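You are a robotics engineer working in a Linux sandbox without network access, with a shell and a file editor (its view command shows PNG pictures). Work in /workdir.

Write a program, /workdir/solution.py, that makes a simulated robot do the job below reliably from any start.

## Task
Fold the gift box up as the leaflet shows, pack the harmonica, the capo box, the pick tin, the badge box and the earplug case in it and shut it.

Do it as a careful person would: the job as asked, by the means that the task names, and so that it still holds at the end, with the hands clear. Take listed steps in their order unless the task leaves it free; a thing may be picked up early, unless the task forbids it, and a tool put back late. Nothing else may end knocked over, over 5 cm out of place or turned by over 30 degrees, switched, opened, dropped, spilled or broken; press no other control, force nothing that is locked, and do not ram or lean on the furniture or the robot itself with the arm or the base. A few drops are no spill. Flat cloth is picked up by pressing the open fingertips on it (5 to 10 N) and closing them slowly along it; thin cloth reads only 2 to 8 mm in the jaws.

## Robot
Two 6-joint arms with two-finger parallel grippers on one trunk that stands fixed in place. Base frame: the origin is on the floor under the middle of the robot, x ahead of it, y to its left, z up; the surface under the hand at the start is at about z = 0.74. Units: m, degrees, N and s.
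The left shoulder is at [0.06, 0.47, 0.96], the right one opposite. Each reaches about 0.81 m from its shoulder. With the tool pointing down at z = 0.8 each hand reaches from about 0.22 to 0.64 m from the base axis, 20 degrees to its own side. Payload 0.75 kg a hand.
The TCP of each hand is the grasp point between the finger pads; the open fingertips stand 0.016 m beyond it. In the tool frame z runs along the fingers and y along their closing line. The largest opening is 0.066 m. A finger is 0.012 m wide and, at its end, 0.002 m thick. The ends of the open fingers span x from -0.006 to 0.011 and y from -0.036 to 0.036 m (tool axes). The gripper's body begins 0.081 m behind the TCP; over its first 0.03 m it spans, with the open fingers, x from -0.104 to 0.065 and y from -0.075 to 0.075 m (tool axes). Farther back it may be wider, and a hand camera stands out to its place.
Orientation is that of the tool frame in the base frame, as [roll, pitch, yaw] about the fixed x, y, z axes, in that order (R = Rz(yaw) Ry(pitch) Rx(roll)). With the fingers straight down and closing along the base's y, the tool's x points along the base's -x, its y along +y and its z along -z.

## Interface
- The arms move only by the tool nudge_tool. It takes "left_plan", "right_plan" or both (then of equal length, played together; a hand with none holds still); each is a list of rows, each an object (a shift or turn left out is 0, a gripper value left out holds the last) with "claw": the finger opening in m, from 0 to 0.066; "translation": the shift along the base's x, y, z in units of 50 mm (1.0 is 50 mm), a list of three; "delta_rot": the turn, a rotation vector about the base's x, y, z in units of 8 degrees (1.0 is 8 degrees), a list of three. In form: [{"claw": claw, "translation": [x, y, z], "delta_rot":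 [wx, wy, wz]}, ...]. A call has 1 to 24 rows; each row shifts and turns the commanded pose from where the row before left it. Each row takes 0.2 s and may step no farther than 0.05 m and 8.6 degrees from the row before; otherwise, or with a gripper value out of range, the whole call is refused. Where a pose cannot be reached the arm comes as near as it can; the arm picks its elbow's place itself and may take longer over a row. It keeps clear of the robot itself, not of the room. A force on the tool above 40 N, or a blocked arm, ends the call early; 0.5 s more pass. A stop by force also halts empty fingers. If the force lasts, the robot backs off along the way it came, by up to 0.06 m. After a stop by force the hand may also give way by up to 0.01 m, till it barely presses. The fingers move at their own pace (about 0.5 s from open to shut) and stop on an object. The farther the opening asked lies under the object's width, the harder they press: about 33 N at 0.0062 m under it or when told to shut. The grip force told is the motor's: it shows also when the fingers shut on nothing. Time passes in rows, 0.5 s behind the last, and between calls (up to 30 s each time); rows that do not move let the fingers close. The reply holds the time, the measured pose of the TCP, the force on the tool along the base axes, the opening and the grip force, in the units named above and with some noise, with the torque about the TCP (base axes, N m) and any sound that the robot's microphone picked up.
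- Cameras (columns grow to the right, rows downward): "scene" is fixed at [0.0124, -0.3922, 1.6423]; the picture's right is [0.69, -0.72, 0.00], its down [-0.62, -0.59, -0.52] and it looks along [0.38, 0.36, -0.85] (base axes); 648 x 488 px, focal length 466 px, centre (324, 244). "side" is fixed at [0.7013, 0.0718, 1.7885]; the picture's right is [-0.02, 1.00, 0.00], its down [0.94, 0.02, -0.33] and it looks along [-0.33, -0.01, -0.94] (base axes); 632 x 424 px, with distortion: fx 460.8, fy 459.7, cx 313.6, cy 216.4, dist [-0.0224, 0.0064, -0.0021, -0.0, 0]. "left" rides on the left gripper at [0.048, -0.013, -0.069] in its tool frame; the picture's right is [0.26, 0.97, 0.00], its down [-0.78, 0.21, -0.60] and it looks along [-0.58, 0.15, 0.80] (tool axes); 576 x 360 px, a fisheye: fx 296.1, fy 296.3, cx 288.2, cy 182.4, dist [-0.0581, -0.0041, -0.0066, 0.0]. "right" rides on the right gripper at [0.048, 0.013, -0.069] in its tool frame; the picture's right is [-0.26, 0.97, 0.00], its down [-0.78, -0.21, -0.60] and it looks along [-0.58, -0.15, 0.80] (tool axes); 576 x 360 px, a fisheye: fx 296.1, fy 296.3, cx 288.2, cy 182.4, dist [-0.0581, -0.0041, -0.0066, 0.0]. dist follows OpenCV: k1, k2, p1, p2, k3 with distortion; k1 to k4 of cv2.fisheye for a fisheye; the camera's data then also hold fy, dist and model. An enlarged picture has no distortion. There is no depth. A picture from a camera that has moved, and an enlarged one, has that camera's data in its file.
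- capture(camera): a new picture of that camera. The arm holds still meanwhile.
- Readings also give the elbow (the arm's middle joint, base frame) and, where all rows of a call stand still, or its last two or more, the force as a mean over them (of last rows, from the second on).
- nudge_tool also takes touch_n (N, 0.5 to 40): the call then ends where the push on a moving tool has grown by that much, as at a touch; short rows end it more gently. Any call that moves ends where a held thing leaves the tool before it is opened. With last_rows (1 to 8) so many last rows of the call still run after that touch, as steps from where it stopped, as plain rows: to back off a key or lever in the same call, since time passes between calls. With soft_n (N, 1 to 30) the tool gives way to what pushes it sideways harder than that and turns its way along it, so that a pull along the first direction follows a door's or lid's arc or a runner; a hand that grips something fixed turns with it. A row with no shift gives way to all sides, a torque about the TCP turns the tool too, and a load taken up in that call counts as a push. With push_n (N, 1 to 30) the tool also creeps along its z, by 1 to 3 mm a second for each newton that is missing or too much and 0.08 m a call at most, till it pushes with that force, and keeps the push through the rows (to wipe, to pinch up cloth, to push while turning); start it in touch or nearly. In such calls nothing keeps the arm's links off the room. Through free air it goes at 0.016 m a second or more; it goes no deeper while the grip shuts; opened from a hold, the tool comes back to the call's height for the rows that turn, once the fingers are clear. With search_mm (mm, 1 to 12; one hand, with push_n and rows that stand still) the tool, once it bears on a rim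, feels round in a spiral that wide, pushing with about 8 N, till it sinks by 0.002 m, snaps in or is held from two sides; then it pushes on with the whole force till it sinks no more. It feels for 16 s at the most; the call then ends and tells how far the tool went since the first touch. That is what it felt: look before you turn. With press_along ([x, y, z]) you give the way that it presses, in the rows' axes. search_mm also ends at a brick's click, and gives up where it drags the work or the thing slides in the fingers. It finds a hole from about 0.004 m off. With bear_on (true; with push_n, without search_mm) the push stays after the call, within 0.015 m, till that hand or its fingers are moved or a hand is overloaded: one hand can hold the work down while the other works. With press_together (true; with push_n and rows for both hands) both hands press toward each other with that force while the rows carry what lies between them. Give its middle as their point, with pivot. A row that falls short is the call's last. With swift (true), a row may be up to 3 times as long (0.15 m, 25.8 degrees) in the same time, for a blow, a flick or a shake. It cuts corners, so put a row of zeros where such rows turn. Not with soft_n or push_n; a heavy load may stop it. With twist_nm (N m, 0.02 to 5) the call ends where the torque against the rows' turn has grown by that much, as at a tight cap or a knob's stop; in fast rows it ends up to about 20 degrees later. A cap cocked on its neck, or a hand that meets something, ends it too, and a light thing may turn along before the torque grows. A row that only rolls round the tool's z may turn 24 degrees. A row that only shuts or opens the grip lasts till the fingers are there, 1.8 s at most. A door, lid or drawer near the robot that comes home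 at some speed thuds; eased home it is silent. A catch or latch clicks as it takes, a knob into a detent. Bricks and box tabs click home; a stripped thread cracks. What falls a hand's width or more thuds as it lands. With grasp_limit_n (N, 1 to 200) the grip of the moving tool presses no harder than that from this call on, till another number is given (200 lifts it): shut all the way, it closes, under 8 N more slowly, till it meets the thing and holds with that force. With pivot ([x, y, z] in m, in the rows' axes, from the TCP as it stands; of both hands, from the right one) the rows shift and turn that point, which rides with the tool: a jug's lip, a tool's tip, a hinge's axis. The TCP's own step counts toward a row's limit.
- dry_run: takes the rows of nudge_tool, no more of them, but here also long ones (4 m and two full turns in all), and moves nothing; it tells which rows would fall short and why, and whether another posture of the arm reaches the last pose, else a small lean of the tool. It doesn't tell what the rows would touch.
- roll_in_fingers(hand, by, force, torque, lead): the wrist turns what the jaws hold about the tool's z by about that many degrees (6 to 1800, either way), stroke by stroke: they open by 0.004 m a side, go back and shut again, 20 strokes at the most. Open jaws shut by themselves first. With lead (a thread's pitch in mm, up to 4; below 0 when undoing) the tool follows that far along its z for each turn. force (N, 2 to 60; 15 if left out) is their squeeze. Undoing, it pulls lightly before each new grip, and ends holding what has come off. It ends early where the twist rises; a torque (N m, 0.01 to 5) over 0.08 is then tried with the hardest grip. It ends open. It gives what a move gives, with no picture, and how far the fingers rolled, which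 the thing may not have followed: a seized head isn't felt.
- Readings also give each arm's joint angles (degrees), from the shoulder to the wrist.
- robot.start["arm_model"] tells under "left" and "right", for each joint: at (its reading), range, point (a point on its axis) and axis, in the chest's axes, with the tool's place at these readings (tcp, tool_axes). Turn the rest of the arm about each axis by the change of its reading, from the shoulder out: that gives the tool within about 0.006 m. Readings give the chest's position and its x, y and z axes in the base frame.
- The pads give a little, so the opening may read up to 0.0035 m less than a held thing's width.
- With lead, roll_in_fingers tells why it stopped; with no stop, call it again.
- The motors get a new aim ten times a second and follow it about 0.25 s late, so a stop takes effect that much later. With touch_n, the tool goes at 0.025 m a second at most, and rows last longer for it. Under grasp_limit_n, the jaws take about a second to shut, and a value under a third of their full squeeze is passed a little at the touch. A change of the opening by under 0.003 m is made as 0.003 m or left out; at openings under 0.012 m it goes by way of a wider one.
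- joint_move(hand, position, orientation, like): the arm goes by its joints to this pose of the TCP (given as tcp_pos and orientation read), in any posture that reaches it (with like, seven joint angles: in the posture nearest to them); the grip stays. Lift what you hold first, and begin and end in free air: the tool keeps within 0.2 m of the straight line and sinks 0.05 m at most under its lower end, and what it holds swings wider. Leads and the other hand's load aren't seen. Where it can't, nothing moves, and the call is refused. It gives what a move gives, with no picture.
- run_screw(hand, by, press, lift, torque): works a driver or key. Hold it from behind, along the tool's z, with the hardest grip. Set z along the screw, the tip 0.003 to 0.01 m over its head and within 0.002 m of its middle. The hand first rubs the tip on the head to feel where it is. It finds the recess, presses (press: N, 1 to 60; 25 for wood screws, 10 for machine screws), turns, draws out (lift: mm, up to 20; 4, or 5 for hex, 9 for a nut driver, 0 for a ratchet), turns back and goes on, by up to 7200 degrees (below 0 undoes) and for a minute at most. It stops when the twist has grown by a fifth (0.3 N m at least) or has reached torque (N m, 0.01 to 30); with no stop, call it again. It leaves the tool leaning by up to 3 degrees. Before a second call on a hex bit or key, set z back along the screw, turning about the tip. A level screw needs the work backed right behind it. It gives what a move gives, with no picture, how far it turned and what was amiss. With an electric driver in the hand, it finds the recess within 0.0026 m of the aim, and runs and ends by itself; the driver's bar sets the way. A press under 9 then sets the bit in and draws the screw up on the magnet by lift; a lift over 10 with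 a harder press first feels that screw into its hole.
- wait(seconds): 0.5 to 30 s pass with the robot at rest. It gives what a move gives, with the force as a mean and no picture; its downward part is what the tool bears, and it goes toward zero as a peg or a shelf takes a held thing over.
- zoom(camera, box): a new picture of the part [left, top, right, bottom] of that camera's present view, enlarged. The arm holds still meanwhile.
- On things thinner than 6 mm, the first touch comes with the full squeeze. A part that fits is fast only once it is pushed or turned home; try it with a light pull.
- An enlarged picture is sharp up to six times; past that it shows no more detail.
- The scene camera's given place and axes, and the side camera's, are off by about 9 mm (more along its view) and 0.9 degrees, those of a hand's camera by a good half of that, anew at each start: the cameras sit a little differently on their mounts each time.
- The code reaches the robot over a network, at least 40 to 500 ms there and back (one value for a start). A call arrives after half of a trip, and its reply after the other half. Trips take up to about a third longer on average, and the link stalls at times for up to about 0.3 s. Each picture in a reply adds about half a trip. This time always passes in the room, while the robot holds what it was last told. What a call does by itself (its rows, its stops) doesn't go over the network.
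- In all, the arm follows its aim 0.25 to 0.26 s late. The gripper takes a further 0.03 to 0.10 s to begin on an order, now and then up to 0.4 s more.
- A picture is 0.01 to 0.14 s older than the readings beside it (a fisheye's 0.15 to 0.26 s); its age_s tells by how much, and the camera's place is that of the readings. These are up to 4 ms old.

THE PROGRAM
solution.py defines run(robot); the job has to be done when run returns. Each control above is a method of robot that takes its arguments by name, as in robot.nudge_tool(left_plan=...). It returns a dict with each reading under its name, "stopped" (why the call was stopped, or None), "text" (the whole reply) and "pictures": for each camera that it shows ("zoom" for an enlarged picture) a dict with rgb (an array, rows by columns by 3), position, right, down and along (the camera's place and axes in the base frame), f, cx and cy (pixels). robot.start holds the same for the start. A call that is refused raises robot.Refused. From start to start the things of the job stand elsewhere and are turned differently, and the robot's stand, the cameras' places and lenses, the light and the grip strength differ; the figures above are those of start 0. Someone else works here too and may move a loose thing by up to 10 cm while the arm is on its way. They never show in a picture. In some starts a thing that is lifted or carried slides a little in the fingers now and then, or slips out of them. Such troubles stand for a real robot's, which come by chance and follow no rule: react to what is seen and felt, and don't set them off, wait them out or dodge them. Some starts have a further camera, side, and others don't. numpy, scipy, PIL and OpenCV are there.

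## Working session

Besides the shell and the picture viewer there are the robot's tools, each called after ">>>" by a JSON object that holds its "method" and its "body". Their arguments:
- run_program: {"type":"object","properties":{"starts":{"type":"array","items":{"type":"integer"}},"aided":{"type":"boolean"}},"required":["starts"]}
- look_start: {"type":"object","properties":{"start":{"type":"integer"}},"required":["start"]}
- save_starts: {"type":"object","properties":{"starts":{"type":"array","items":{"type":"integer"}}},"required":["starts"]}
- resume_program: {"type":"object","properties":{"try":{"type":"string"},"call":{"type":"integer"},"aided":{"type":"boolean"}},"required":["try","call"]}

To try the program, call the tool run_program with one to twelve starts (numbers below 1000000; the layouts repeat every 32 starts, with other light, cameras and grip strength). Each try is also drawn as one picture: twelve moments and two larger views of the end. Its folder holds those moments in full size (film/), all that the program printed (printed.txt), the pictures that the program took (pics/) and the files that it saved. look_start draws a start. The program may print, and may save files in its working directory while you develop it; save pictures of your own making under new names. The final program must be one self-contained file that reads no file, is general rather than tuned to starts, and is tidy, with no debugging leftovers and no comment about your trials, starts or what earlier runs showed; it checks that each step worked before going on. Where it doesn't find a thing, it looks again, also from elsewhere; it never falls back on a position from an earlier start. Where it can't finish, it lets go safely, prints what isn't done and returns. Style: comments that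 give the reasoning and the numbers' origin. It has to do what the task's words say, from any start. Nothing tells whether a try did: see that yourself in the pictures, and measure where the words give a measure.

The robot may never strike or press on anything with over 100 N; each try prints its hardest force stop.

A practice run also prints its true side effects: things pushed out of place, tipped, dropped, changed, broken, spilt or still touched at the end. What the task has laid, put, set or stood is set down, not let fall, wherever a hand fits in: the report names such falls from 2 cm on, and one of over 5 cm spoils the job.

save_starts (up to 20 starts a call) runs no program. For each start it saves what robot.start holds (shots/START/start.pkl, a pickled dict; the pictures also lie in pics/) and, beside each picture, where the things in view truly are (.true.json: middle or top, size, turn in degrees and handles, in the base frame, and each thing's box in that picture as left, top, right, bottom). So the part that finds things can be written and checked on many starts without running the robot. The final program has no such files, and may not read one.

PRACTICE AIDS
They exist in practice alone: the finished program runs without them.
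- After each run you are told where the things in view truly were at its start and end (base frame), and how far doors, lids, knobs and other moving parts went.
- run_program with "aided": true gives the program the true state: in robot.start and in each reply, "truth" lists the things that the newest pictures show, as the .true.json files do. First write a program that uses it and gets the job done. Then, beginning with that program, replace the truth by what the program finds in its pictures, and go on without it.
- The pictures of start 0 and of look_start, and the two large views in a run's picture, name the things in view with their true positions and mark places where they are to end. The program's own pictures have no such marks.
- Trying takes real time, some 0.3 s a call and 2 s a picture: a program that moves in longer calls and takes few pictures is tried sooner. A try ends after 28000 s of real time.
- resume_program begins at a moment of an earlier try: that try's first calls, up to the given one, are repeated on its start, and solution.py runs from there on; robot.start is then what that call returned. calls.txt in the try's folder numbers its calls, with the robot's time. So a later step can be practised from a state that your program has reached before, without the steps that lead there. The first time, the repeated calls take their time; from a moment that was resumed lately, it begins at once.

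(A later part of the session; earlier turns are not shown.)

View /workdir/tmp/m_scene.png

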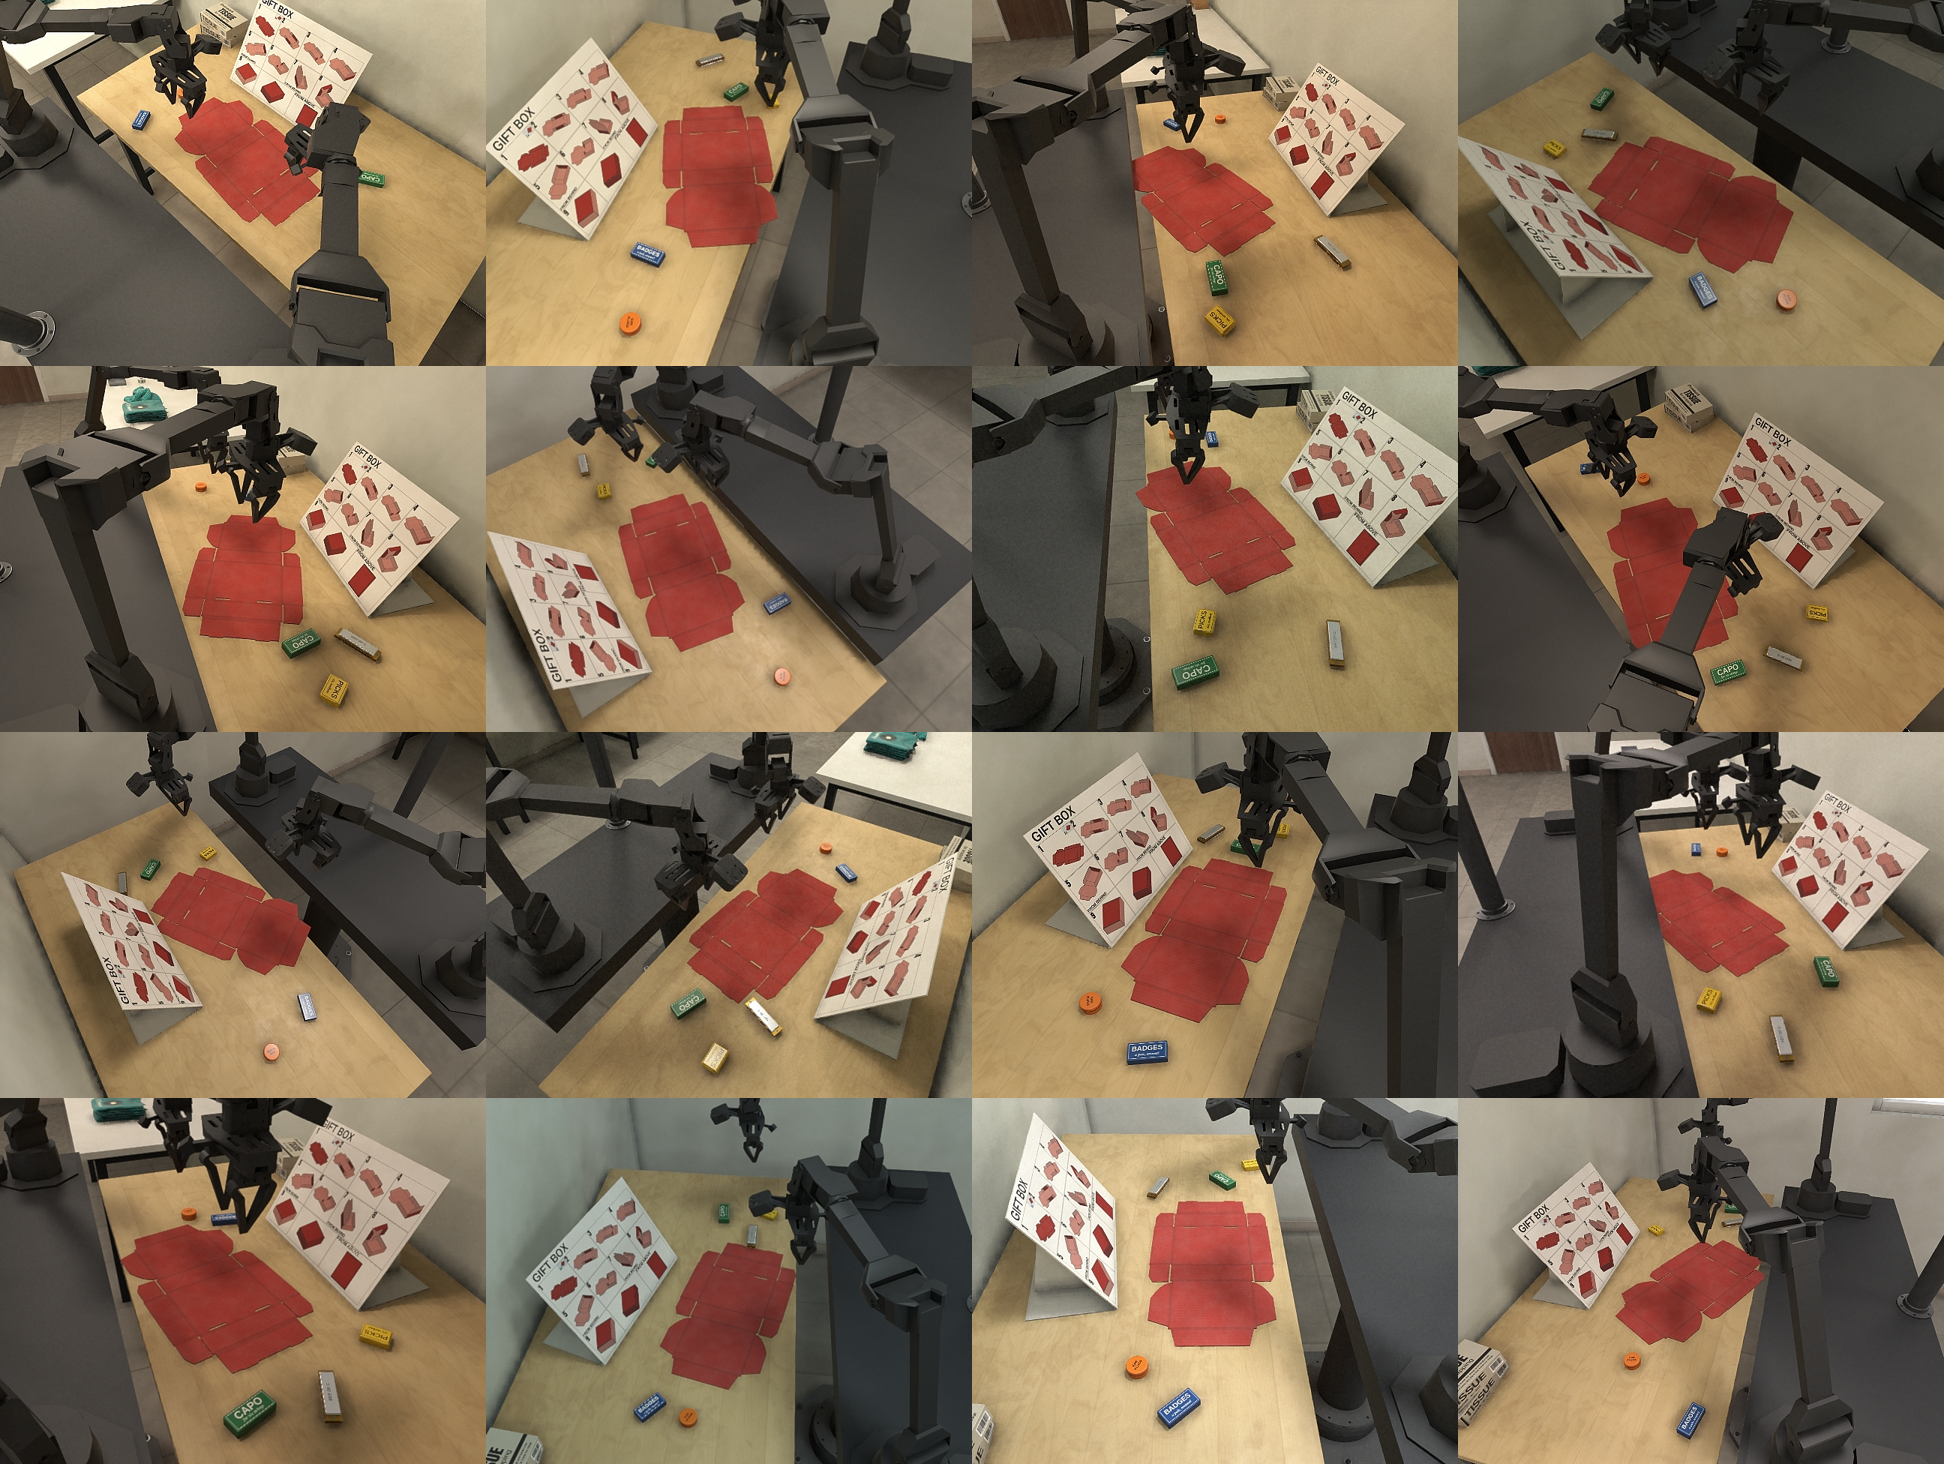

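View /workdir/tmp/m_side.png

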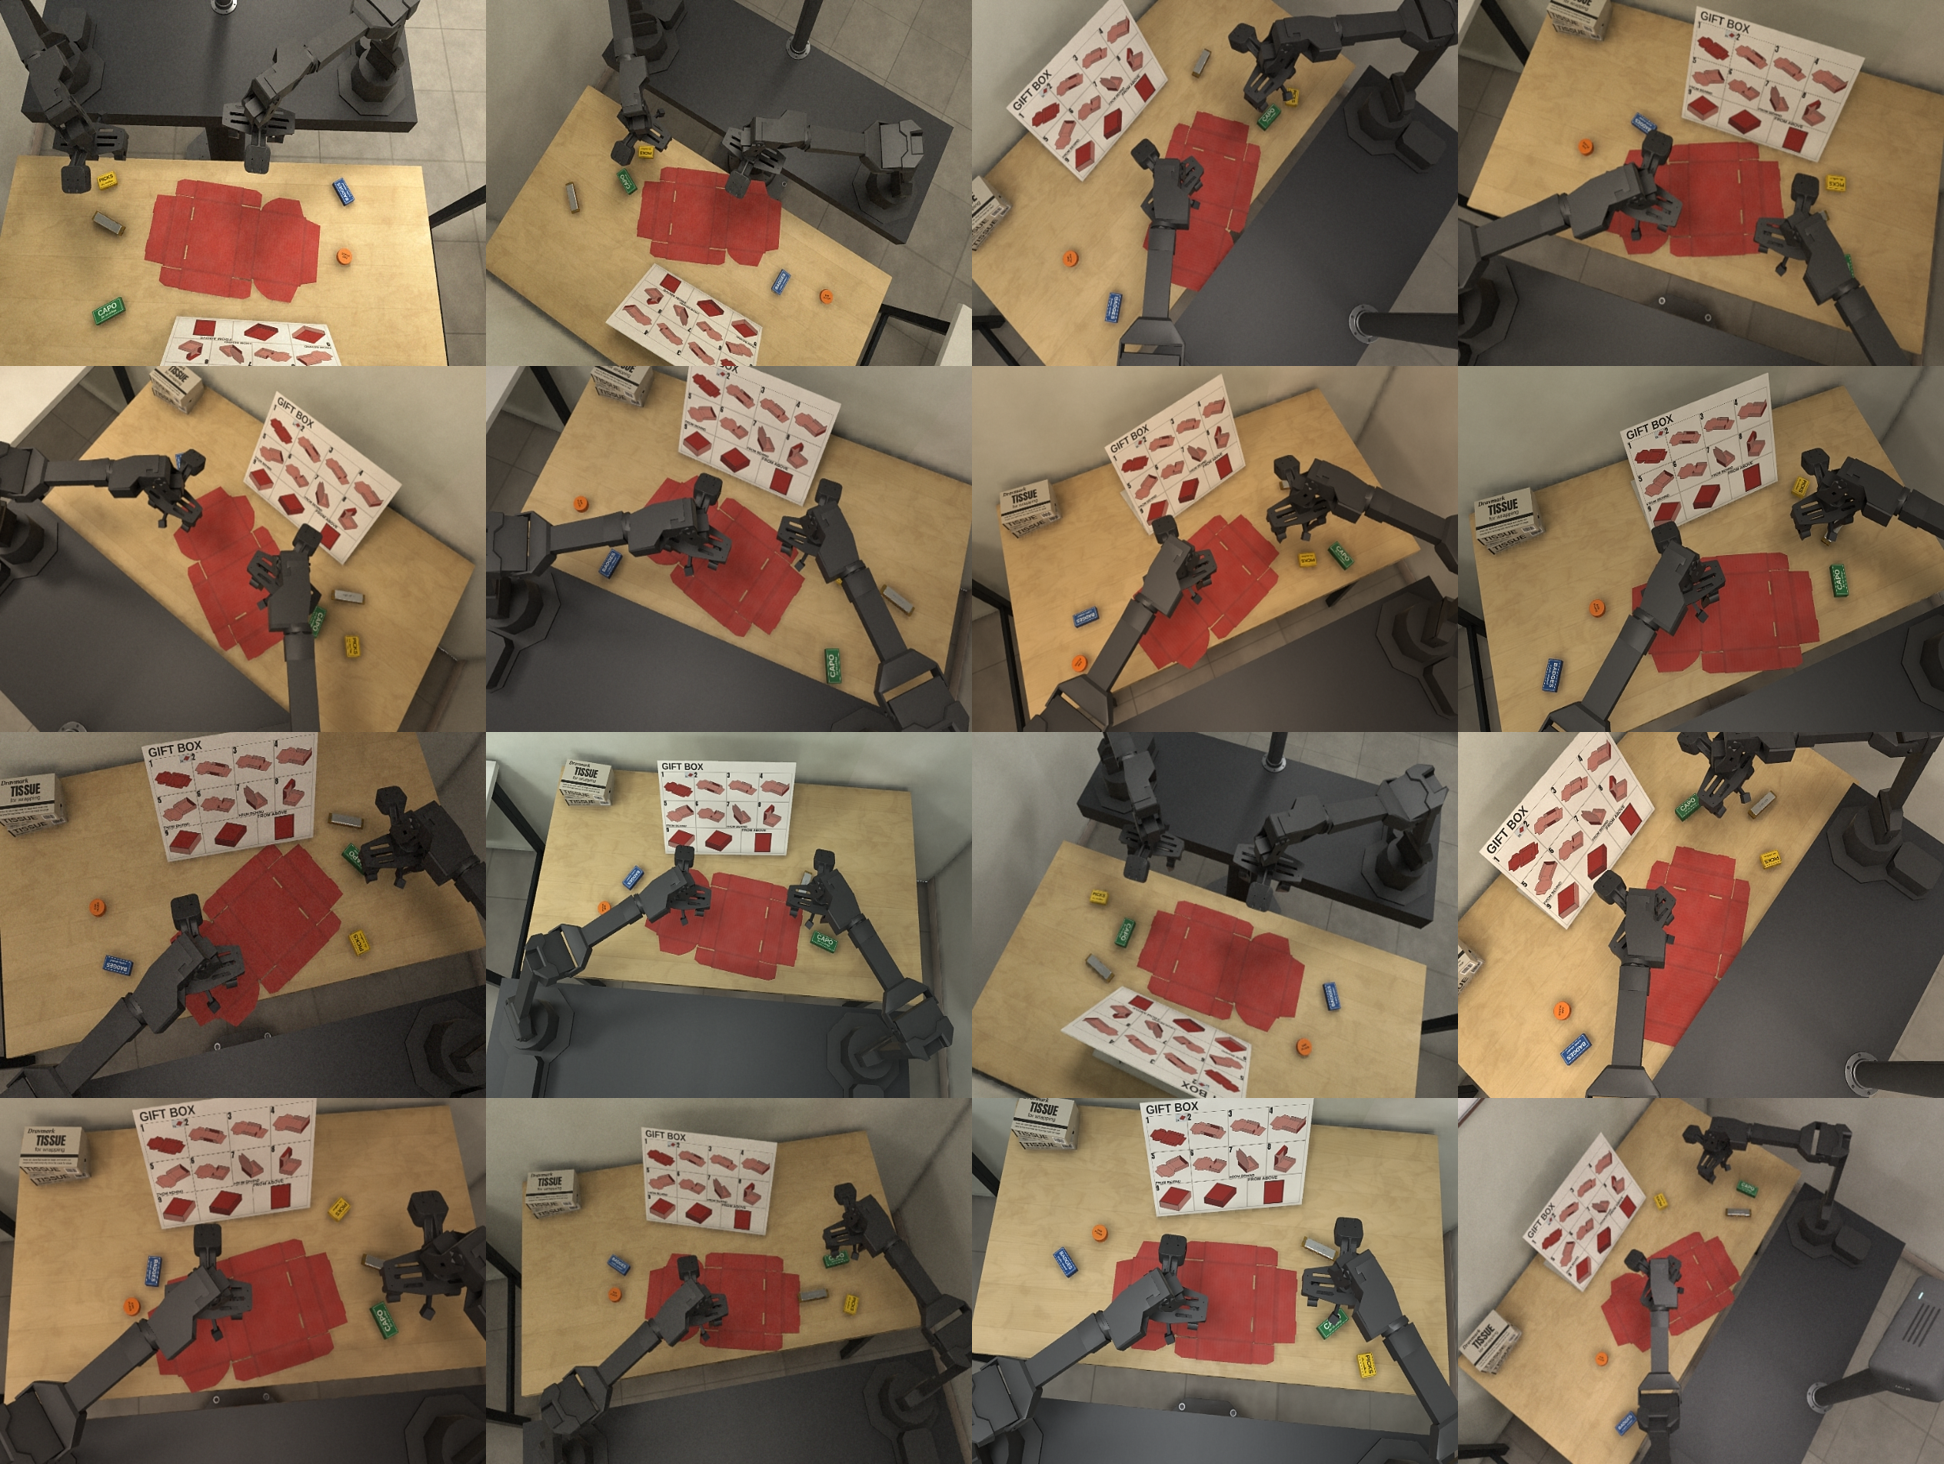

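```bash
cd /workdir; cat > solution.py <<'E'
import numpy as np, pickle
from PIL import Image
def run(robot):
    print([m for m in dir(robot) if not m.startswith('_')])
    print(robot.start.keys())
    print(robot.start.get('truth'))
    # start 9: side camera sees the leaflet face on
    r=robot.zoom(camera='side', box=[215,30,415,170]); print(r['text']); print({k:v for k,v in r['pictures']['zoom'].items() if k!='rgb'}, r['pictures']['zoom']['rgb'].shape)
    for b in [[220,50,320,117],[310,50,410,117],[220,95,320,162],[310,95,410,162]]:
        r=robot.zoom(camera='side', box=b)
    r=robot.nudge_tool(left_plan=[{"translation":[-0.2,0.9,0]}]*6,right_plan=[{"translation":[-0.2,-0.5,0]}]*6)
    print(r['text']); print(r.keys(), r['pictures'].keys())
    r=robot.zoom(camera='side', box=[190,160,440,340])
    r=robot.zoom(camera='side', box=[310,170,430,260])
    r=robot.zoom(camera='side', box=[310,240,430,330])
    r=robot.zoom(camera='side', box=[200,170,320,260])
    r=robot.zoom(camera='side', box=[200,240,320,330])
    r=robot.capture(camera='left')
    print(r['text'])
E
```

```text
(no output)
```

>>> {"method": "run_program", "body": {"starts": [9], "aided": true}}

```text
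start 9: the program ran to its end; ended at 5 s after 12 calls; force stops 0; side effects: none; picture: runs/003_start9/film.png
truly, at the start (base frame, m): gift box middle [0.411, -0.111, 0.741], turned -8.0 degrees; harmonica middle [0.544, -0.308, 0.75], turned 162.0 degrees; gift box inside top [0.411, -0.109, 0.743], turned -8.0 degrees; capo box middle [0.374, -0.378, 0.75], turned -110.0 degrees; pick tin middle [0.503, -0.448, 0.749], turned -88.0 degrees; badge box middle [0.529, 0.273, 0.749], turned 147.0 degrees; earplug case middle [0.423, 0.353, 0.75], turned -168.0 degrees; gift box left lid wing middle [0.328, 0.108, 0.741], turned to 0.0 degrees (shut 90.0, open 0.0); gift box left back ear middle [0.304, 0.008, 0.741], turned to 0.0 degrees (shut 90.0, open 0.0); gift box lid middle [0.439, 0.089, 0.741], turned to 0.0 degrees (shut 90.0, open 0.0); gift box back wall middle [0.425, -0.008, 0.741], turned to -0.0 degrees (shut 90.0, open 0.0); gift box inner wall middle [0.388, -0.271, 0.741], turned to -0.0 degrees (shut 90.0, open 0.0); gift box wall top middle [0.392, -0.242, 0.741], turned to -0.0 degrees (shut 90.0, open 0.0); gift box front wall middle [0.397, -0.213, 0.741], turned to -0.0 degrees (shut 90.0, open 0.0); gift box lid flap middle [0.452, 0.181, 0.741], turned to 0.0 degrees (shut 90.0, open 0.0); gift box left front ear middle [0.275, -0.195, 0.741], turned to -0.0 degrees (shut 90.0, open 0.0)
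truly, at the end (base frame, m): gift box middle [0.411, -0.111, 0.741], turned -8.0 degrees; harmonica middle [0.544, -0.308, 0.75], turned 162.0 degrees; gift box inside top [0.411, -0.109, 0.743], turned -8.0 degrees; capo box middle [0.374, -0.378, 0.75], turned -110.0 degrees; pick tin middle [0.503, -0.448, 0.749], turned -88.0 degrees; badge box middle [0.529, 0.273, 0.749], turned 147.0 degrees; earplug case middle [0.423, 0.353, 0.75], turned -168.0 degrees; gift box inner wall middle [0.388, -0.271, 0.741], turned to -0.0 degrees (shut 90.0, open 0.0); gift box lid flap middle [0.452, 0.181, 0.741], turned to 0.0 degrees (shut 90.0, open 0.0); gift box left lid wing middle [0.328, 0.108, 0.741], turned to 0.0 degrees (shut 90.0, open 0.0); gift box wall top middle [0.392, -0.242, 0.741], turned to -0.0 degrees (shut 90.0, open 0.0); gift box left front ear middle [0.275, -0.195, 0.741], turned to -0.0 degrees (shut 90.0, open 0.0); gift box front wall middle [0.397, -0.213, 0.741], turned to -0.0 degrees (shut 90.0, open 0.0); gift box lid middle [0.439, 0.089, 0.741], turned to 0.0 degrees (shut 90.0, open 0.0); gift box right front ear middle [0.518, -0.229, 0.741], turned to -0.0 degrees (shut 90.0, open 0.0); gift box left back ear middle [0.304, 0.008, 0.741], turned to 0.0 degrees (shut 90.0, open 0.0)
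truly, parts that move: gift box left lid wing turns from 90 (shut) to 0 (open) degrees: 0 at the start, 0 to 0 on the way, 0 at the end; gift box left back ear turns from 90 (shut) to 0 (open) degrees: 0 at the start, 0 to 0 on the way, 0 at the end; gift box lid turns from 90 (shut) to 0 (open) degrees: 0 at the start, 0 to 0 on the way, 0 at the end; gift box back wall turns from 90 (shut) to 0 (open) degrees: -0 at the start, -0 to -0 on the way, -0 at the end; gift box inner wall turns from 90 (shut) to 0 (open) degrees: -0 at the start, -0 to -0 on the way, -0 at the end; gift box wall top turns from 90 (shut) to 0 (open) degrees: -0 at the start, -0 to -0 on the way, -0 at the end; gift box front wall turns from 90 (shut) to 0 (open) degrees: -0 at the start, -0 to -0 on the way, -0 at the end; gift box lid flap turns from 90 (shut) to 0 (open) degrees: 0 at the start, 0 to 0 on the way, 0 at the end
'now': -0.0, 'shut_open': [90.0, 0.0]}, {'name': 'gift box wall top', 'centre': [0.392, -0.242, 0.741], 'moves': 'turns', 'axis': [-0.99, 0.14, 0.0], 'pivot': [0.393, -0.239, 0.741], 'now': -0.0, 'shut_open': [90.0, 0.0]}, {'name': 'gift box front wall', 'centre': [0.397, -0.213, 0.741], 'moves': 'turns', 'axis': [-0.99, 0.14, 0.0], 'pivot': [0.4, -0.186, 0.741], 'now': -0.0, 'shut_open': [90.0, 0.0]}, {'name': 'gift box lid flap', 'centre': [0.452, 0.181, 0.741], 'handles': [[0.454, 0.196, 0.741]], 'moves': 'turns', 'axis': [0.99, -0.14, 0.0], 'pivot': [0.449, 0.159, 0.741], 'now': 0.0, 'shut_open': [90.0, 0.0]}, {'name': 'gift box left front ear', 'centre': [0.275, -0.195, 0.741], 'handles': [[0.282, -0.219, 0.741]], 'moves': 'turns', 'axis': [-0.99, 0.14, 0.0], 'pivot': [0.278, -0.166, 0.741], 'now': -0.0, 'shut_open': [90.0, 0.0]}]
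3.00 times; it has an f, cx and cy of its own
{'position': array([-0.0268, -0.0819,  2.1019]), 'right': array([ 0.0729, -0.9973,  0.    ]), 'down': array([-0.9464, -0.0692, -0.3154]), 'along': array([ 0.3146,  0.023 , -0.949 ]), 'f': 1674.4, 'cx': 311.7, 'cy': 560.6, 'age_s': 0.103} (421, 632, 3)
time: 3.1
left_tcp_pos: [0.2904, 0.3268, 1.013]
left_orientation: [179.7, -0.8, 179.8]
left_contact_force: [10.5, -6.6, 2.8]
left_torque: [0.13, 0.05, 0.0]
left_finger_gap: 0.0661
left_grasp_force: 0.1
left_joint angles: [31.7, -15.2, 0.0, 115.2, 0.2, 80.9, 31.5]
left_elbow: [0.0421, 0.4811, 1.2648]
right_tcp_pos: [0.2989, -0.4286, 1.0338]
right_orientation: [-179.9, -0.5, -179.9]
right_contact_force: [13.2, 3.4, 4.6]
right_torque: [0.02, -0.44, -0.01]
right_finger_gap: 0.0661
right_grasp_force: 0.1
right_joint angles: [9.8, -21.4, 0.0, 116.7, 0.0, 85.3, 9.7]
right_elbow: [0.0068, -0.4789, 1.2611]
left joints allow a turn about the tool's z of: [200.0, -140.0]
right joints allow a turn about the tool's z of: [160.0, -180.0]
chest position: [0.0001, 0.0002, 0.9599]
chest axes: [[1.0, 0.0, 0.0], [0.0, 1.0, 0.0], [0.0, 0.0, 1.0]]
dict_keys(['stopped', 'text', 'time', 'left_tcp_pos', 'left_orientation', 'left_contact_force', 'left_torque', 'left_finger_gap', 'left_grasp_force', 'left_joint angles', 'left_elbow', 'right_tcp_pos', 'right_orientation', 'right_contact_force', 'right_torque', 'right_finger_gap', 'right_grasp_force', 'right_joint angles', 'right_elbow', "left joints allow a turn about the tool's z of", "right joints allow a turn about the tool's z of", 'chest position', 'chest axes', 'truth', 'pictures']) dict_keys([])
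taken
```

```bash
cd /workdir; ls -R runs/003_start9; cat runs/003_start9/calls.txt; head -c 1500 runs/003_start9/printed.txt
```

```text
runs/003_start9:
calls.txt
film
film.png
pics
printed.txt
solution.py

runs/003_start9/film:
00_0s.png
01_0s.png
02_0s.png
03_0s.png
04_0s.png
05_0s.png
06_5s.png
07_5s.png
08_5s.png
09_5s.png
10_5s.png
11_5s.png

runs/003_start9/pics:
000_left.json
000_left.png
000_right.json
000_right.png
000_scene.json
000_scene.png
000_side.json
000_side.png
001_zoom.json
001_zoom.png
002_zoom.json
002_zoom.png
003_zoom.json
003_zoom.png
004_zoom.json
004_zoom.png
005_zoom.json
005_zoom.png
007_zoom.json
007_zoom.png
008_zoom.json
008_zoom.png
009_zoom.json
009_zoom.png
010_zoom.json
010_zoom.png
011_zoom.json
011_zoom.png
012_left.json
012_left.png
1 0.1 s zoom
2 0.3 s zoom
3 0.6 s zoom
4 0.8 s zoom
5 1.1 s zoom
6 3.1 s nudge_tool
7 3.3 s zoom
8 3.5 s zoom
9 3.8 s zoom
10 4.0 s zoom
11 4.3 s zoom
12 4.5 s capture
['Refused', 'start']
dict_keys(['stopped', 'text', 'time', 'left_tcp_pos', 'left_orientation', 'left_contact_force', 'left_torque', 'left_finger_gap', 'left_grasp_force', 'left_joint angles', 'left_elbow', 'right_tcp_pos', 'right_orientation', 'right_contact_force', 'right_torque', 'right_finger_gap', 'right_grasp_force', 'right_joint angles', 'right_elbow', 'chest position', 'chest axes', 'truth', 'pictures', 'arm_model'])
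[{'name': 'gift box', 'centre': [0.411, -0.111, 0.741], 'size': [0.193, 0.153, 0.003], 'yaw': -8.0, 'tilt': 0, 'foot_top_z': [0.74, 0.743]}, {'name': 'harmonica', 'centre': [0.544, -0.308, 0.75], 'size': [0.102, 0.027, 0.02], 'yaw': 162.0, 'tilt': 0, 'foot_top_z': [0.74, 0.76]}, {'name': 'gift box inside', 'top': [0.411, -0.109, 0.743], 'size': [0.166, 0.116], 'yaw': -8.0}, {'name': 'capo box', 'centre': [0.374, -0.378, 0.75], 'size': [0.082, 0.036, 0.02], 'yaw': -110.0, 'tilt': 0, 'foot_top_z': [0.74, 0.76]}, {'name': 'pick tin', 'centre': [0.503, -0.448, 0.749], 'size': [0.056, 0.04, 0.018], 'yaw': -88.0, 'tilt': 0, 'foot_top_z': [0.74, 0.758]}, {'name': 'badge box', 'centre': [0.529, 0.273, 0.749], 'size': [0.072, 0.034, 0.018], 'yaw': 147.0, 'tilt': 0, 'foot_top_z': [0.74, 0.758]}, {'name': 'earplug case', 'centre': [0.423, 0.353, 0.75], 'size': [0.042, 0.042, 0.02], 'yaw': -168.0, 'tilt': 0, 'foot_top_z': [0.74, 0.76]}, {'name': 'gift box left lid wing', 'centre': [0.328, 0.108, 0.741], 'handles': [[0.314, 0.122, 0.741]], 'moves': 'turns', 'axis': [0.
```

```bash
cd /workdir; python3 - <<'E'
from PIL import Image
def mont(files,out,cols):
    ims=[Image.open(f) for f in files]; w=max(i.width for i in ims); h=max(i.height for i in ims)
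    W=Image.new('RGB',(cols*w,((len(ims)+cols-1)//cols)*h))
    for i,im in enumerate(ims): W.paste(im,((i%cols)*w,(i//cols)*h))
    W.save(out)
p='runs/003_start9/pics/'
mont([p+f'{i:03d}_zoom.png' for i in (2,3,4,5)],'tmp/a.png',2)
mont([p+f'{i:03d}_zoom.png' for i in (10,8,11,9)],'tmp/b.png',2)
E
```

```text
(no output)
```

View /workdir/tmp/a.png

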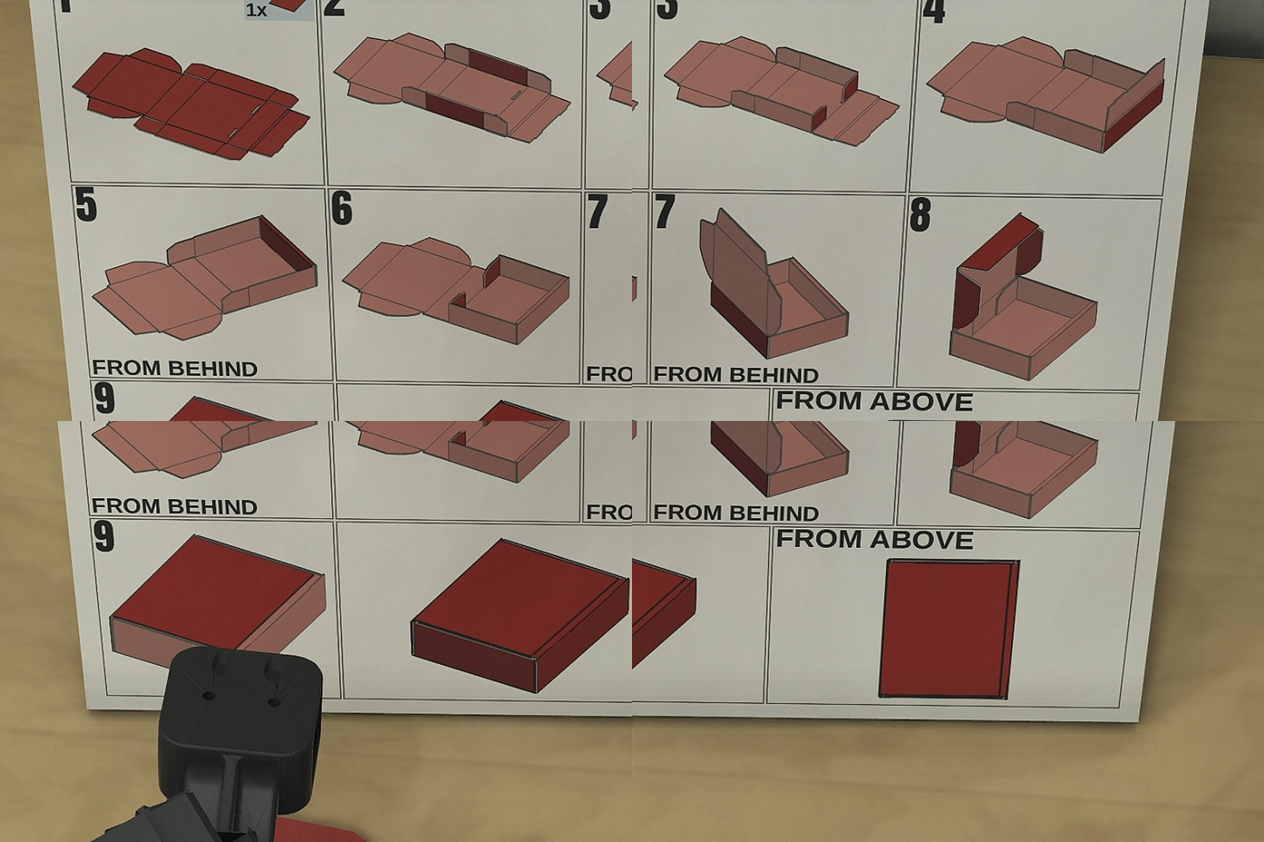

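View /workdir/tmp/b.png

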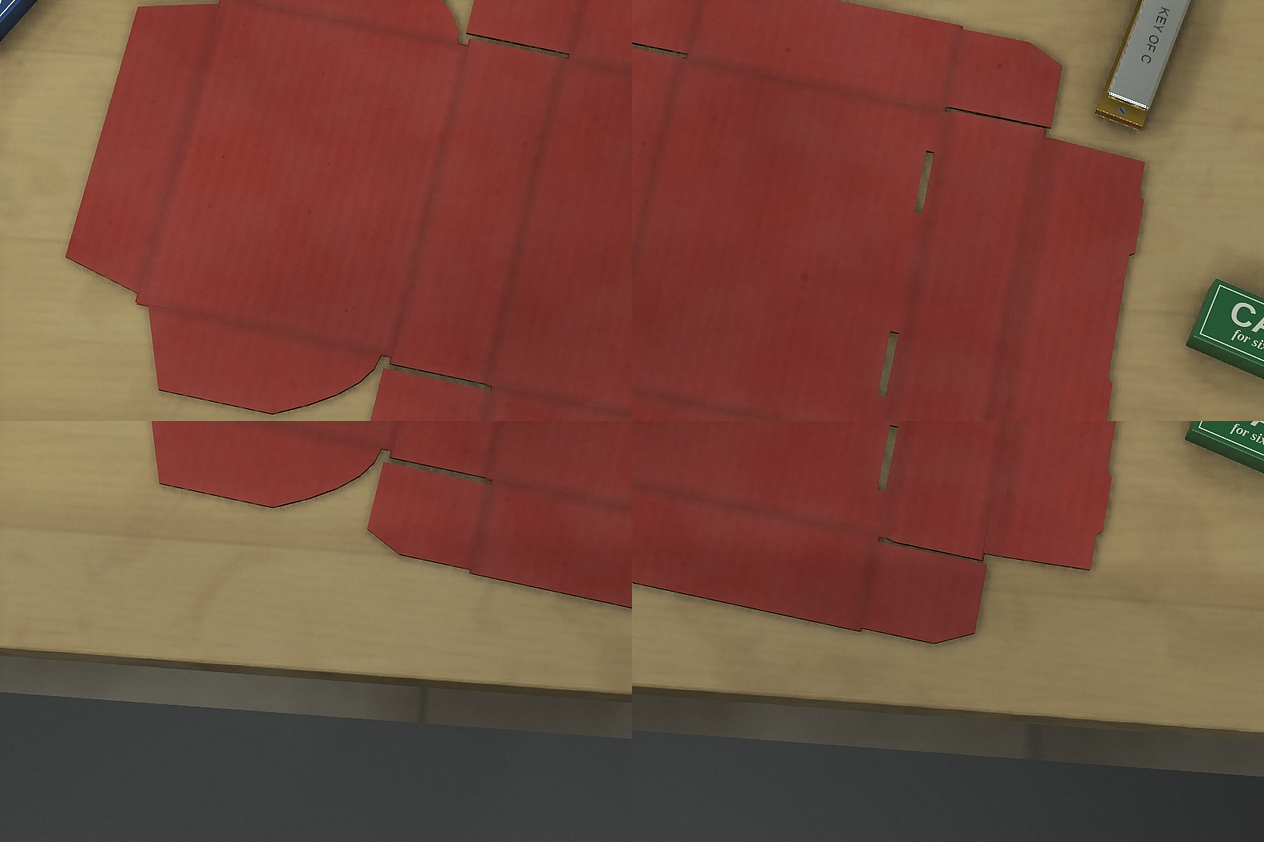

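View /workdir/runs/003_start9/film.png

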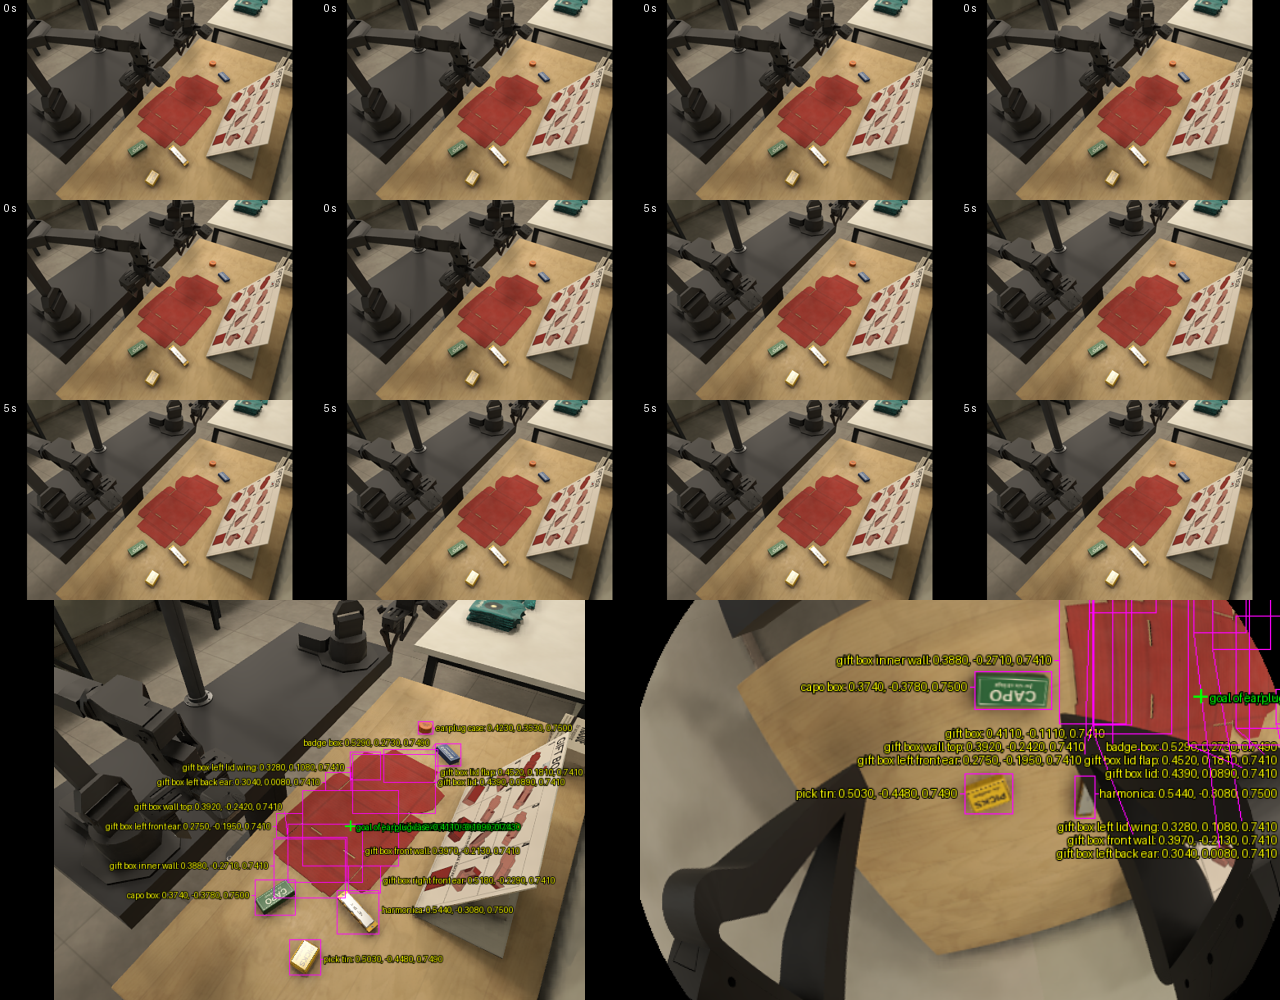

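```bash
cd /workdir; python3 - <<'E'
import json,glob,pickle,numpy as np, collections
A=collections.defaultdict(lambda: collections.defaultdict(list))
for s in range(32):
    T={}
    for f in glob.glob(f'shots/{s}/pics/*.true.json'):
        for t in json.load(open(f))['things']: T[t['name']]=t
    b=T['gift box']; c=np.array(b['centre']); a=np.radians(b['yaw'])
    # refine yaw by lid - inner wall
    if 'gift box lid' in T and 'gift box inner wall' in T:
        d=np.array(T['gift box lid']['centre'])-np.array(T['gift box inner wall']['centre']); a=np.arctan2(-d[0],d[1])
    R=np.array([[np.cos(a),-np.sin(a),0],[np.sin(a),np.cos(a),0],[0,0,1]])
    for n,t in T.items():
        if n.startswith('gift'):
            for k in ('centre','pivot','top'):
                if k in t: A[n][k].append(R.T@(np.array(t[k])-c)*1000)
            if 'handles' in t: A[n]['h'].append(R.T@(np.array(t['handles'][0])-c)*1000)
            if 'axis' in t: A[n]['axis'].append(R.T@np.array(t['axis']))
    print(s, round(np.degrees(a),1), b['yaw'], end=' | ')
print()
for n in A:
    print(n,{k:(np.round(np.mean(v,0),1).tolist(),np.round(np.std(v,0).max(),1).item(),len(v)) for k,v in A[n].items()})
for s in (20,30):
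    d=pickle.load(open(f'shots/{s}/start.pkl','rb'))
for s in range(32):
    d=pickle.load(open(f'shots/{s}/start.pkl','rb'))
    p=d['pictures']
    print(s,d['arm_model']['left']['point'][1], [(c,p[c]['rgb'].shape[:2],round(p[c]['f']),p[c].get('model'),np.round(p[c]['position'],2).tolist()) for c in ('scene','side')], p['left']['f'],p['left']['rgb'].shape,p['left'].get('model'))
E
```

```text
0 -7.1 -7.0 | 1 23.8 24.0 | 2 25.0 25.0 | 3 18.1 18.0 | 4 -25.6 -26.0 | 5 -16.0 -16.0 | 6 21.0 21.0 | 7 -17.3 -17.0 | 8 29.6 30.0 | 9 -8.1 -8.0 | 10 0.9 1.0 | 11 25.1 25.0 | 12 11.0 11.0 | 13 -12.0 -12.0 | 14 0.3 0.0 | 15 -28.1 -28.0 | 16 24.9 25.0 | 17 10.0 10.0 | 18 19.1 19.0 | 19 22.0 22.0 | 20 168.6 169.0 | 21 7.1 7.0 | 22 22.3 22.0 | 23 -4.0 -4.0 | 24 -12.5 -13.0 | 25 15.5 16.0 | 26 19.0 19.0 | 27 32.6 33.0 | 28 -17.4 -17.0 | 29 -8.0 -8.0 | 30 177.0 177.0 | 31 10.0 10.0 | 
gift box {'centre': ([0.0, 0.0, 0.0], 0.0, 32)}
gift box inside {'top': ([0.0, 1.8, 2.0], 0.4, 32)}
gift box left back ear {'centre': ([-122.9, 102.6, 0.0], 0.6, 27), 'pivot': ([-123.7, 73.3, 0.0], 0.6, 27), 'h': ([-112.4, 125.3, 0.0], 0.5, 27), 'axis': ([1.0, 0.0, 0.0], 0.0, 27)}
gift box inner wall {'centre': ([-0.1, -162.4, 0.0], 0.5, 25), 'pivot': ([-0.0, -136.3, 0.0], 0.6, 25), 'h': ([-0.0, -180.6, 0.0], 0.5, 25), 'axis': ([-1.0, 0.0, 0.0], 0.0, 25)}
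gift box wall top {'centre': ([-0.0, -133.0, 0.0], 0.4, 26), 'pivot': ([-0.0, -129.4, 0.0], 0.4, 26), 'axis': ([-1.0, 0.0, 0.0], 0.0, 26)}
gift box left side {'centre': ([-123.0, 0.0, 0.0], 0.5, 23), 'pivot': ([-96.4, 0.1, 0.0], 0.4, 23), 'axis': ([-0.0, 1.0, 0.0], 0.0, 23)}
gift box left front ear {'centre': ([-122.8, -102.4, 0.0], 0.6, 23), 'pivot': ([-123.6, -73.0, 0.0], 0.5, 23), 'h': ([-112.4, -125.0, 0.0], 0.5, 23), 'axis': ([-1.0, -0.0, 0.0], 0.0, 23)}
gift box left lid wing {'centre': ([-112.1, 204.6, 0.0], 0.8, 29), 'pivot': ([-92.0, 201.5, 0.0], 0.7, 29), 'h': ([-128.9, 217.1, 0.0], 0.8, 29), 'axis': ([-0.0, 1.0, 0.0], 0.0, 29)}
gift box front wall {'centre': ([0.1, -103.1, 0.0], 0.4, 26), 'pivot': ([0.2, -76.4, 0.0], 0.4, 26), 'axis': ([-1.0, 0.0, 0.0], 0.0, 26)}
gift box back wall {'centre': ([0.1, 103.3, 0.0], 0.5, 30), 'pivot': ([-0.1, 76.7, 0.0], 0.4, 30), 'axis': ([1.0, 0.0, 0.0], 0.0, 30)}
gift box lid {'centre': ([-0.2, 201.4, 0.0], 0.6, 28), 'pivot': ([-0.0, 129.6, 0.0], 0.5, 28), 'axis': ([1.0, 0.0, 0.0], 0.0, 28)}
gift box right lid wing {'centre': ([111.7, 205.0, 0.0], 0.6, 8), 'pivot': ([91.5, 201.7, 0.0], 0.5, 8), 'h': ([128.5, 217.5, 0.0], 0.5, 8), 'axis': ([0.0, -1.0, 0.0], 0.0, 8)}
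gift box right back ear {'centre': ([122.9, 102.9, 0.0], 0.4, 9), 'pivot': ([123.5, 73.5, 0.0], 0.5, 9), 'h': ([118.6, 125.5, 0.0], 0.6, 9), 'axis': ([1.0, 0.0, 0.0], 0.0, 9)}
gift box lid flap {'centre': ([-0.1, 294.8, 0.0], 0.9, 16), 'pivot': ([-0.1, 272.6, 0.0], 0.8, 16), 'h': ([-0.2, 309.8, 0.0], 1.0, 16), 'axis': ([1.0, 0.0, 0.0], 0.0, 16)}
gift box right side {'centre': ([123.0, 0.2, 0.0], 0.5, 8), 'pivot': ([96.7, 0.2, 0.0], 0.4, 8), 'axis': ([0.0, -1.0, 0.0], 0.0, 8)}
gift box right front ear {'centre': ([122.9, -102.6, 0.0], 0.6, 10), 'pivot': ([123.7, -73.3, 0.0], 0.6, 10), 'h': ([118.6, -125.3, 0.0], 0.5, 10), 'axis': ([-1.0, 0.0, 0.0], 0.0, 10)}
0 [0.06, 0.47, 0.0] [('scene', (488, 648), 466, None, [0.01, -0.39, 1.64]), ('side', (424, 632), 461, 'radial', [0.7, 0.07, 1.79])] 296.1 (360, 576, 3) fisheye
1 [0.06, 0.47, 0.0] [('scene', (488, 648), 550, None, [0.15, 0.71, 1.56]), ('side', (424, 632), 420, 'radial', [0.51, 0.12, 1.9])] 296.1 (360, 576, 3) fisheye
2 [0.06, 0.47, 0.0] [('scene', (488, 648), 475, None, [0.22, -0.79, 1.43]), ('side', (424, 632), 468, 'radial', [0.14, 0.24, 1.83])] 296.1 (360, 576, 3) fisheye
3 [0.06, 0.47, 0.0] [('scene', (488, 648), 523, None, [0.83, 0.45, 1.58]), ('side', (424, 632), 487, 'radial', [0.21, -0.05, 1.78])] 296.1 (360, 576, 3) fisheye
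4 [0.06, 0.47, 0.0] [('scene', (488, 648), 491, None, [0.11, -0.81, 1.44]), ('side', (424, 632), 453, 'radial', [0.14, -0.29, 1.82])] 296.1 (360, 576, 3) fisheye
5 [0.06, 0.47, 0.0] [('scene', (488, 648), 492, None, [0.59, 0.55, 1.73]), ('side', (424, 632), 521, 'radial', [0.06, -0.11, 1.87])] 296.1 (360, 576, 3) fisheye
6 [0.06, 0.47, 0.0] [('scene', (488, 648), 544, None, [0.33, -0.78, 1.44]), ('side', (424, 632), 454, 'radial', [0.09, 0.12, 1.79])] 296.1 (360, 576, 3) fisheye
7 [0.06, 0.47, 0.0] [('scene', (488, 648), 496, None, [0.16, -0.49, 1.68]), ('side', (424, 632), 515, 'radial', [0.13, 0.15, 1.81])] 296.1 (360, 576, 3) fisheye
8 [0.06, 0.47, 0.0] [('scene', (488, 648), 435, None, [0.71, 0.4, 1.66]), ('side', (424, 632), 528, 'radial', [0.18, 0.02, 1.82])] 296.1 (360, 576, 3) fisheye
9 [0.06, 0.47, 0.0] [('scene', (488, 648), 464, None, [0.67, -0.64, 1.53]), ('side', (424, 632), 558, 'radial', [-0.03, -0.08, 2.1])] 296.1 (360, 576, 3) fisheye
10 [0.06, 0.47, 0.0] [('scene', (488, 648), 554, None, [0.2, 0.67, 1.47]), ('side', (424, 632), 422, 'radial', [0.74, 0.08, 1.75])] 296.1 (360, 576, 3) fisheye
11 [0.06, 0.47, 0.0] [('scene', (488, 648), 492, None, [0.12, -0.83, 1.37]), ('side', (424, 632), 509, 'radial', [0.12, 0.21, 1.79])] 296.1 (360, 576, 3) fisheye
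12 [0.06, 0.47, 0.0] [('scene', (488, 648), 585, None, [0.17, -0.79, 1.34]), ('side', (424, 632), 494, 'radial', [0.21, -0.01, 1.74])] 296.1 (360, 576, 3) fisheye
13 [0.06, 0.47, 0.0] [('scene', (488, 648), 657, None, [0.36, 0.87, 1.8]), ('side', (424, 632), 558, 'radial', [-0.01, 0.05, 2.1])] 296.1 (360, 576, 3) fisheye
14 [0.06, 0.47, 0.0] [('scene', (488, 648), 586, None, [0.46, 0.82, 1.48]), ('side', (424, 632), 558, 'radial', [0.19, -0.04, 1.9])] 296.1 (360, 576, 3) fisheye
15 [0.06, 0.47, 0.0] [('scene', (488, 648), 450, None, [0.18, 0.74, 1.49]), ('side', (424, 632), 519, 'radial', [0.05, 0.31, 2.17])] 296.1 (360, 576, 3) fisheye
16 [0.06, 0.47, 0.0] [('scene', (488, 648), 470, None, [0.23, 0.7, 1.56]), ('side', (424, 632), 558, 'radial', [-0.02, 0.29, 2.13])] 296.1 (360, 576, 3) fisheye
17 [0.06, 0.47, 0.0] [('scene', (488, 648), 652, None, [0.12, -0.91, 1.76]), ('side', (424, 632), 558, 'radial', [0.29, -0.08, 1.81])] 296.1 (360, 576, 3) fisheye
18 [0.06, 0.47, 0.0] [('scene', (488, 648), 570, None, [0.17, 0.62, 1.45]), ('side', (424, 632), 558, 'radial', [-0.04, -0.1, 2.07])] 296.1 (360, 576, 3) fisheye
19 [0.06, 0.47, 0.0] [('scene', (488, 648), 670, None, [0.15, 1.31, 1.98]), ('side', (424, 632), 558, 'radial', [-0.1, -0.11, 2.14])] 296.1 (360, 576, 3) fisheye
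20 [0.06, 0.47, 0.0] [('scene', (488, 648), 438, None, [0.27, -0.86, 1.5]), ('side', (424, 632), 558, 'radial', [0.34, -0.0, 2.25])] 296.1 (360, 576, 3) fisheye
21 [0.06, 0.47, 0.0] [('scene', (488, 648), 563, None, [0.59, 0.72, 1.46]), ('side', (424, 632), 504, 'radial', [0.0, -0.01, 1.78])] 296.1 (360, 576, 3) fisheye
22 [0.06, 0.47, 0.0] [('scene', (488, 648), 670, None, [-0.18, 0.55, 1.94]), ('side', (424, 632), 508, 'radial', [0.19, -0.04, 1.86])] 296.1 (360, 576, 3) fisheye
23 [0.06, 0.47, 0.0] [('scene', (488, 648), 670, None, [-0.49, 0.89, 2.14]), ('side', (424, 632), 478, 'radial', [0.18, -0.07, 1.89])] 296.1 (360, 576, 3) fisheye
24 [0.06, 0.47, 0.0] [('scene', (488, 648), 670, None, [-0.05, 1.32, 1.73]), ('side', (424, 632), 533, 'radial', [0.19, 0.03, 1.79])] 296.1 (360, 576, 3) fisheye
25 [0.06, 0.47, 0.0] [('scene', (488, 648), 475, None, [0.3, -0.7, 1.56]), ('side', (424, 632), 433, 'radial', [0.26, -0.04, 1.84])] 296.1 (360, 576, 3) fisheye
26 [0.06, 0.47, 0.0] [('scene', (488, 648), 440, None, [0.38, -0.66, 1.55]), ('side', (424, 632), 449, 'radial', [0.35, 0.04, 1.82])] 296.1 (360, 576, 3) fisheye
27 [0.06, 0.47, 0.0] [('scene', (488, 648), 474, None, [0.28, 0.69, 1.52]), ('side', (424, 632), 462, 'radial', [0.5, -0.01, 1.86])] 296.1 (360, 576, 3) fisheye
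28 [0.06, 0.47, 0.0] [('scene', (488, 648), 505, None, [0.02, -0.47, 1.68]), ('side', (424, 632), 456, 'radial', [0.15, 0.13, 1.8])] 296.1 (360, 576, 3) fisheye
29 [0.06, 0.47, 0.0] [('scene', (488, 648), 428, None, [0.52, 0.68, 1.61]), ('side', (424, 632), 558, 'radial', [0.06, -0.12, 2.16])] 296.1 (360, 576, 3) fisheye
30 [0.06, 0.47, 0.0] [('scene', (488, 648), 491, None, [0.27, -0.76, 1.34]), ('side', (424, 632), 460, 'radial', [0.25, -0.09, 1.79])] 296.1 (360, 576, 3) fisheye
31 [0.06, 0.47, 0.0] [('scene', (488, 648), 670, None, [0.21, -0.88, 1.79]), ('side', (424, 632), 501, 'radial', [0.22, 0.02, 1.8])] 296.1 (360, 576, 3) fisheye
```

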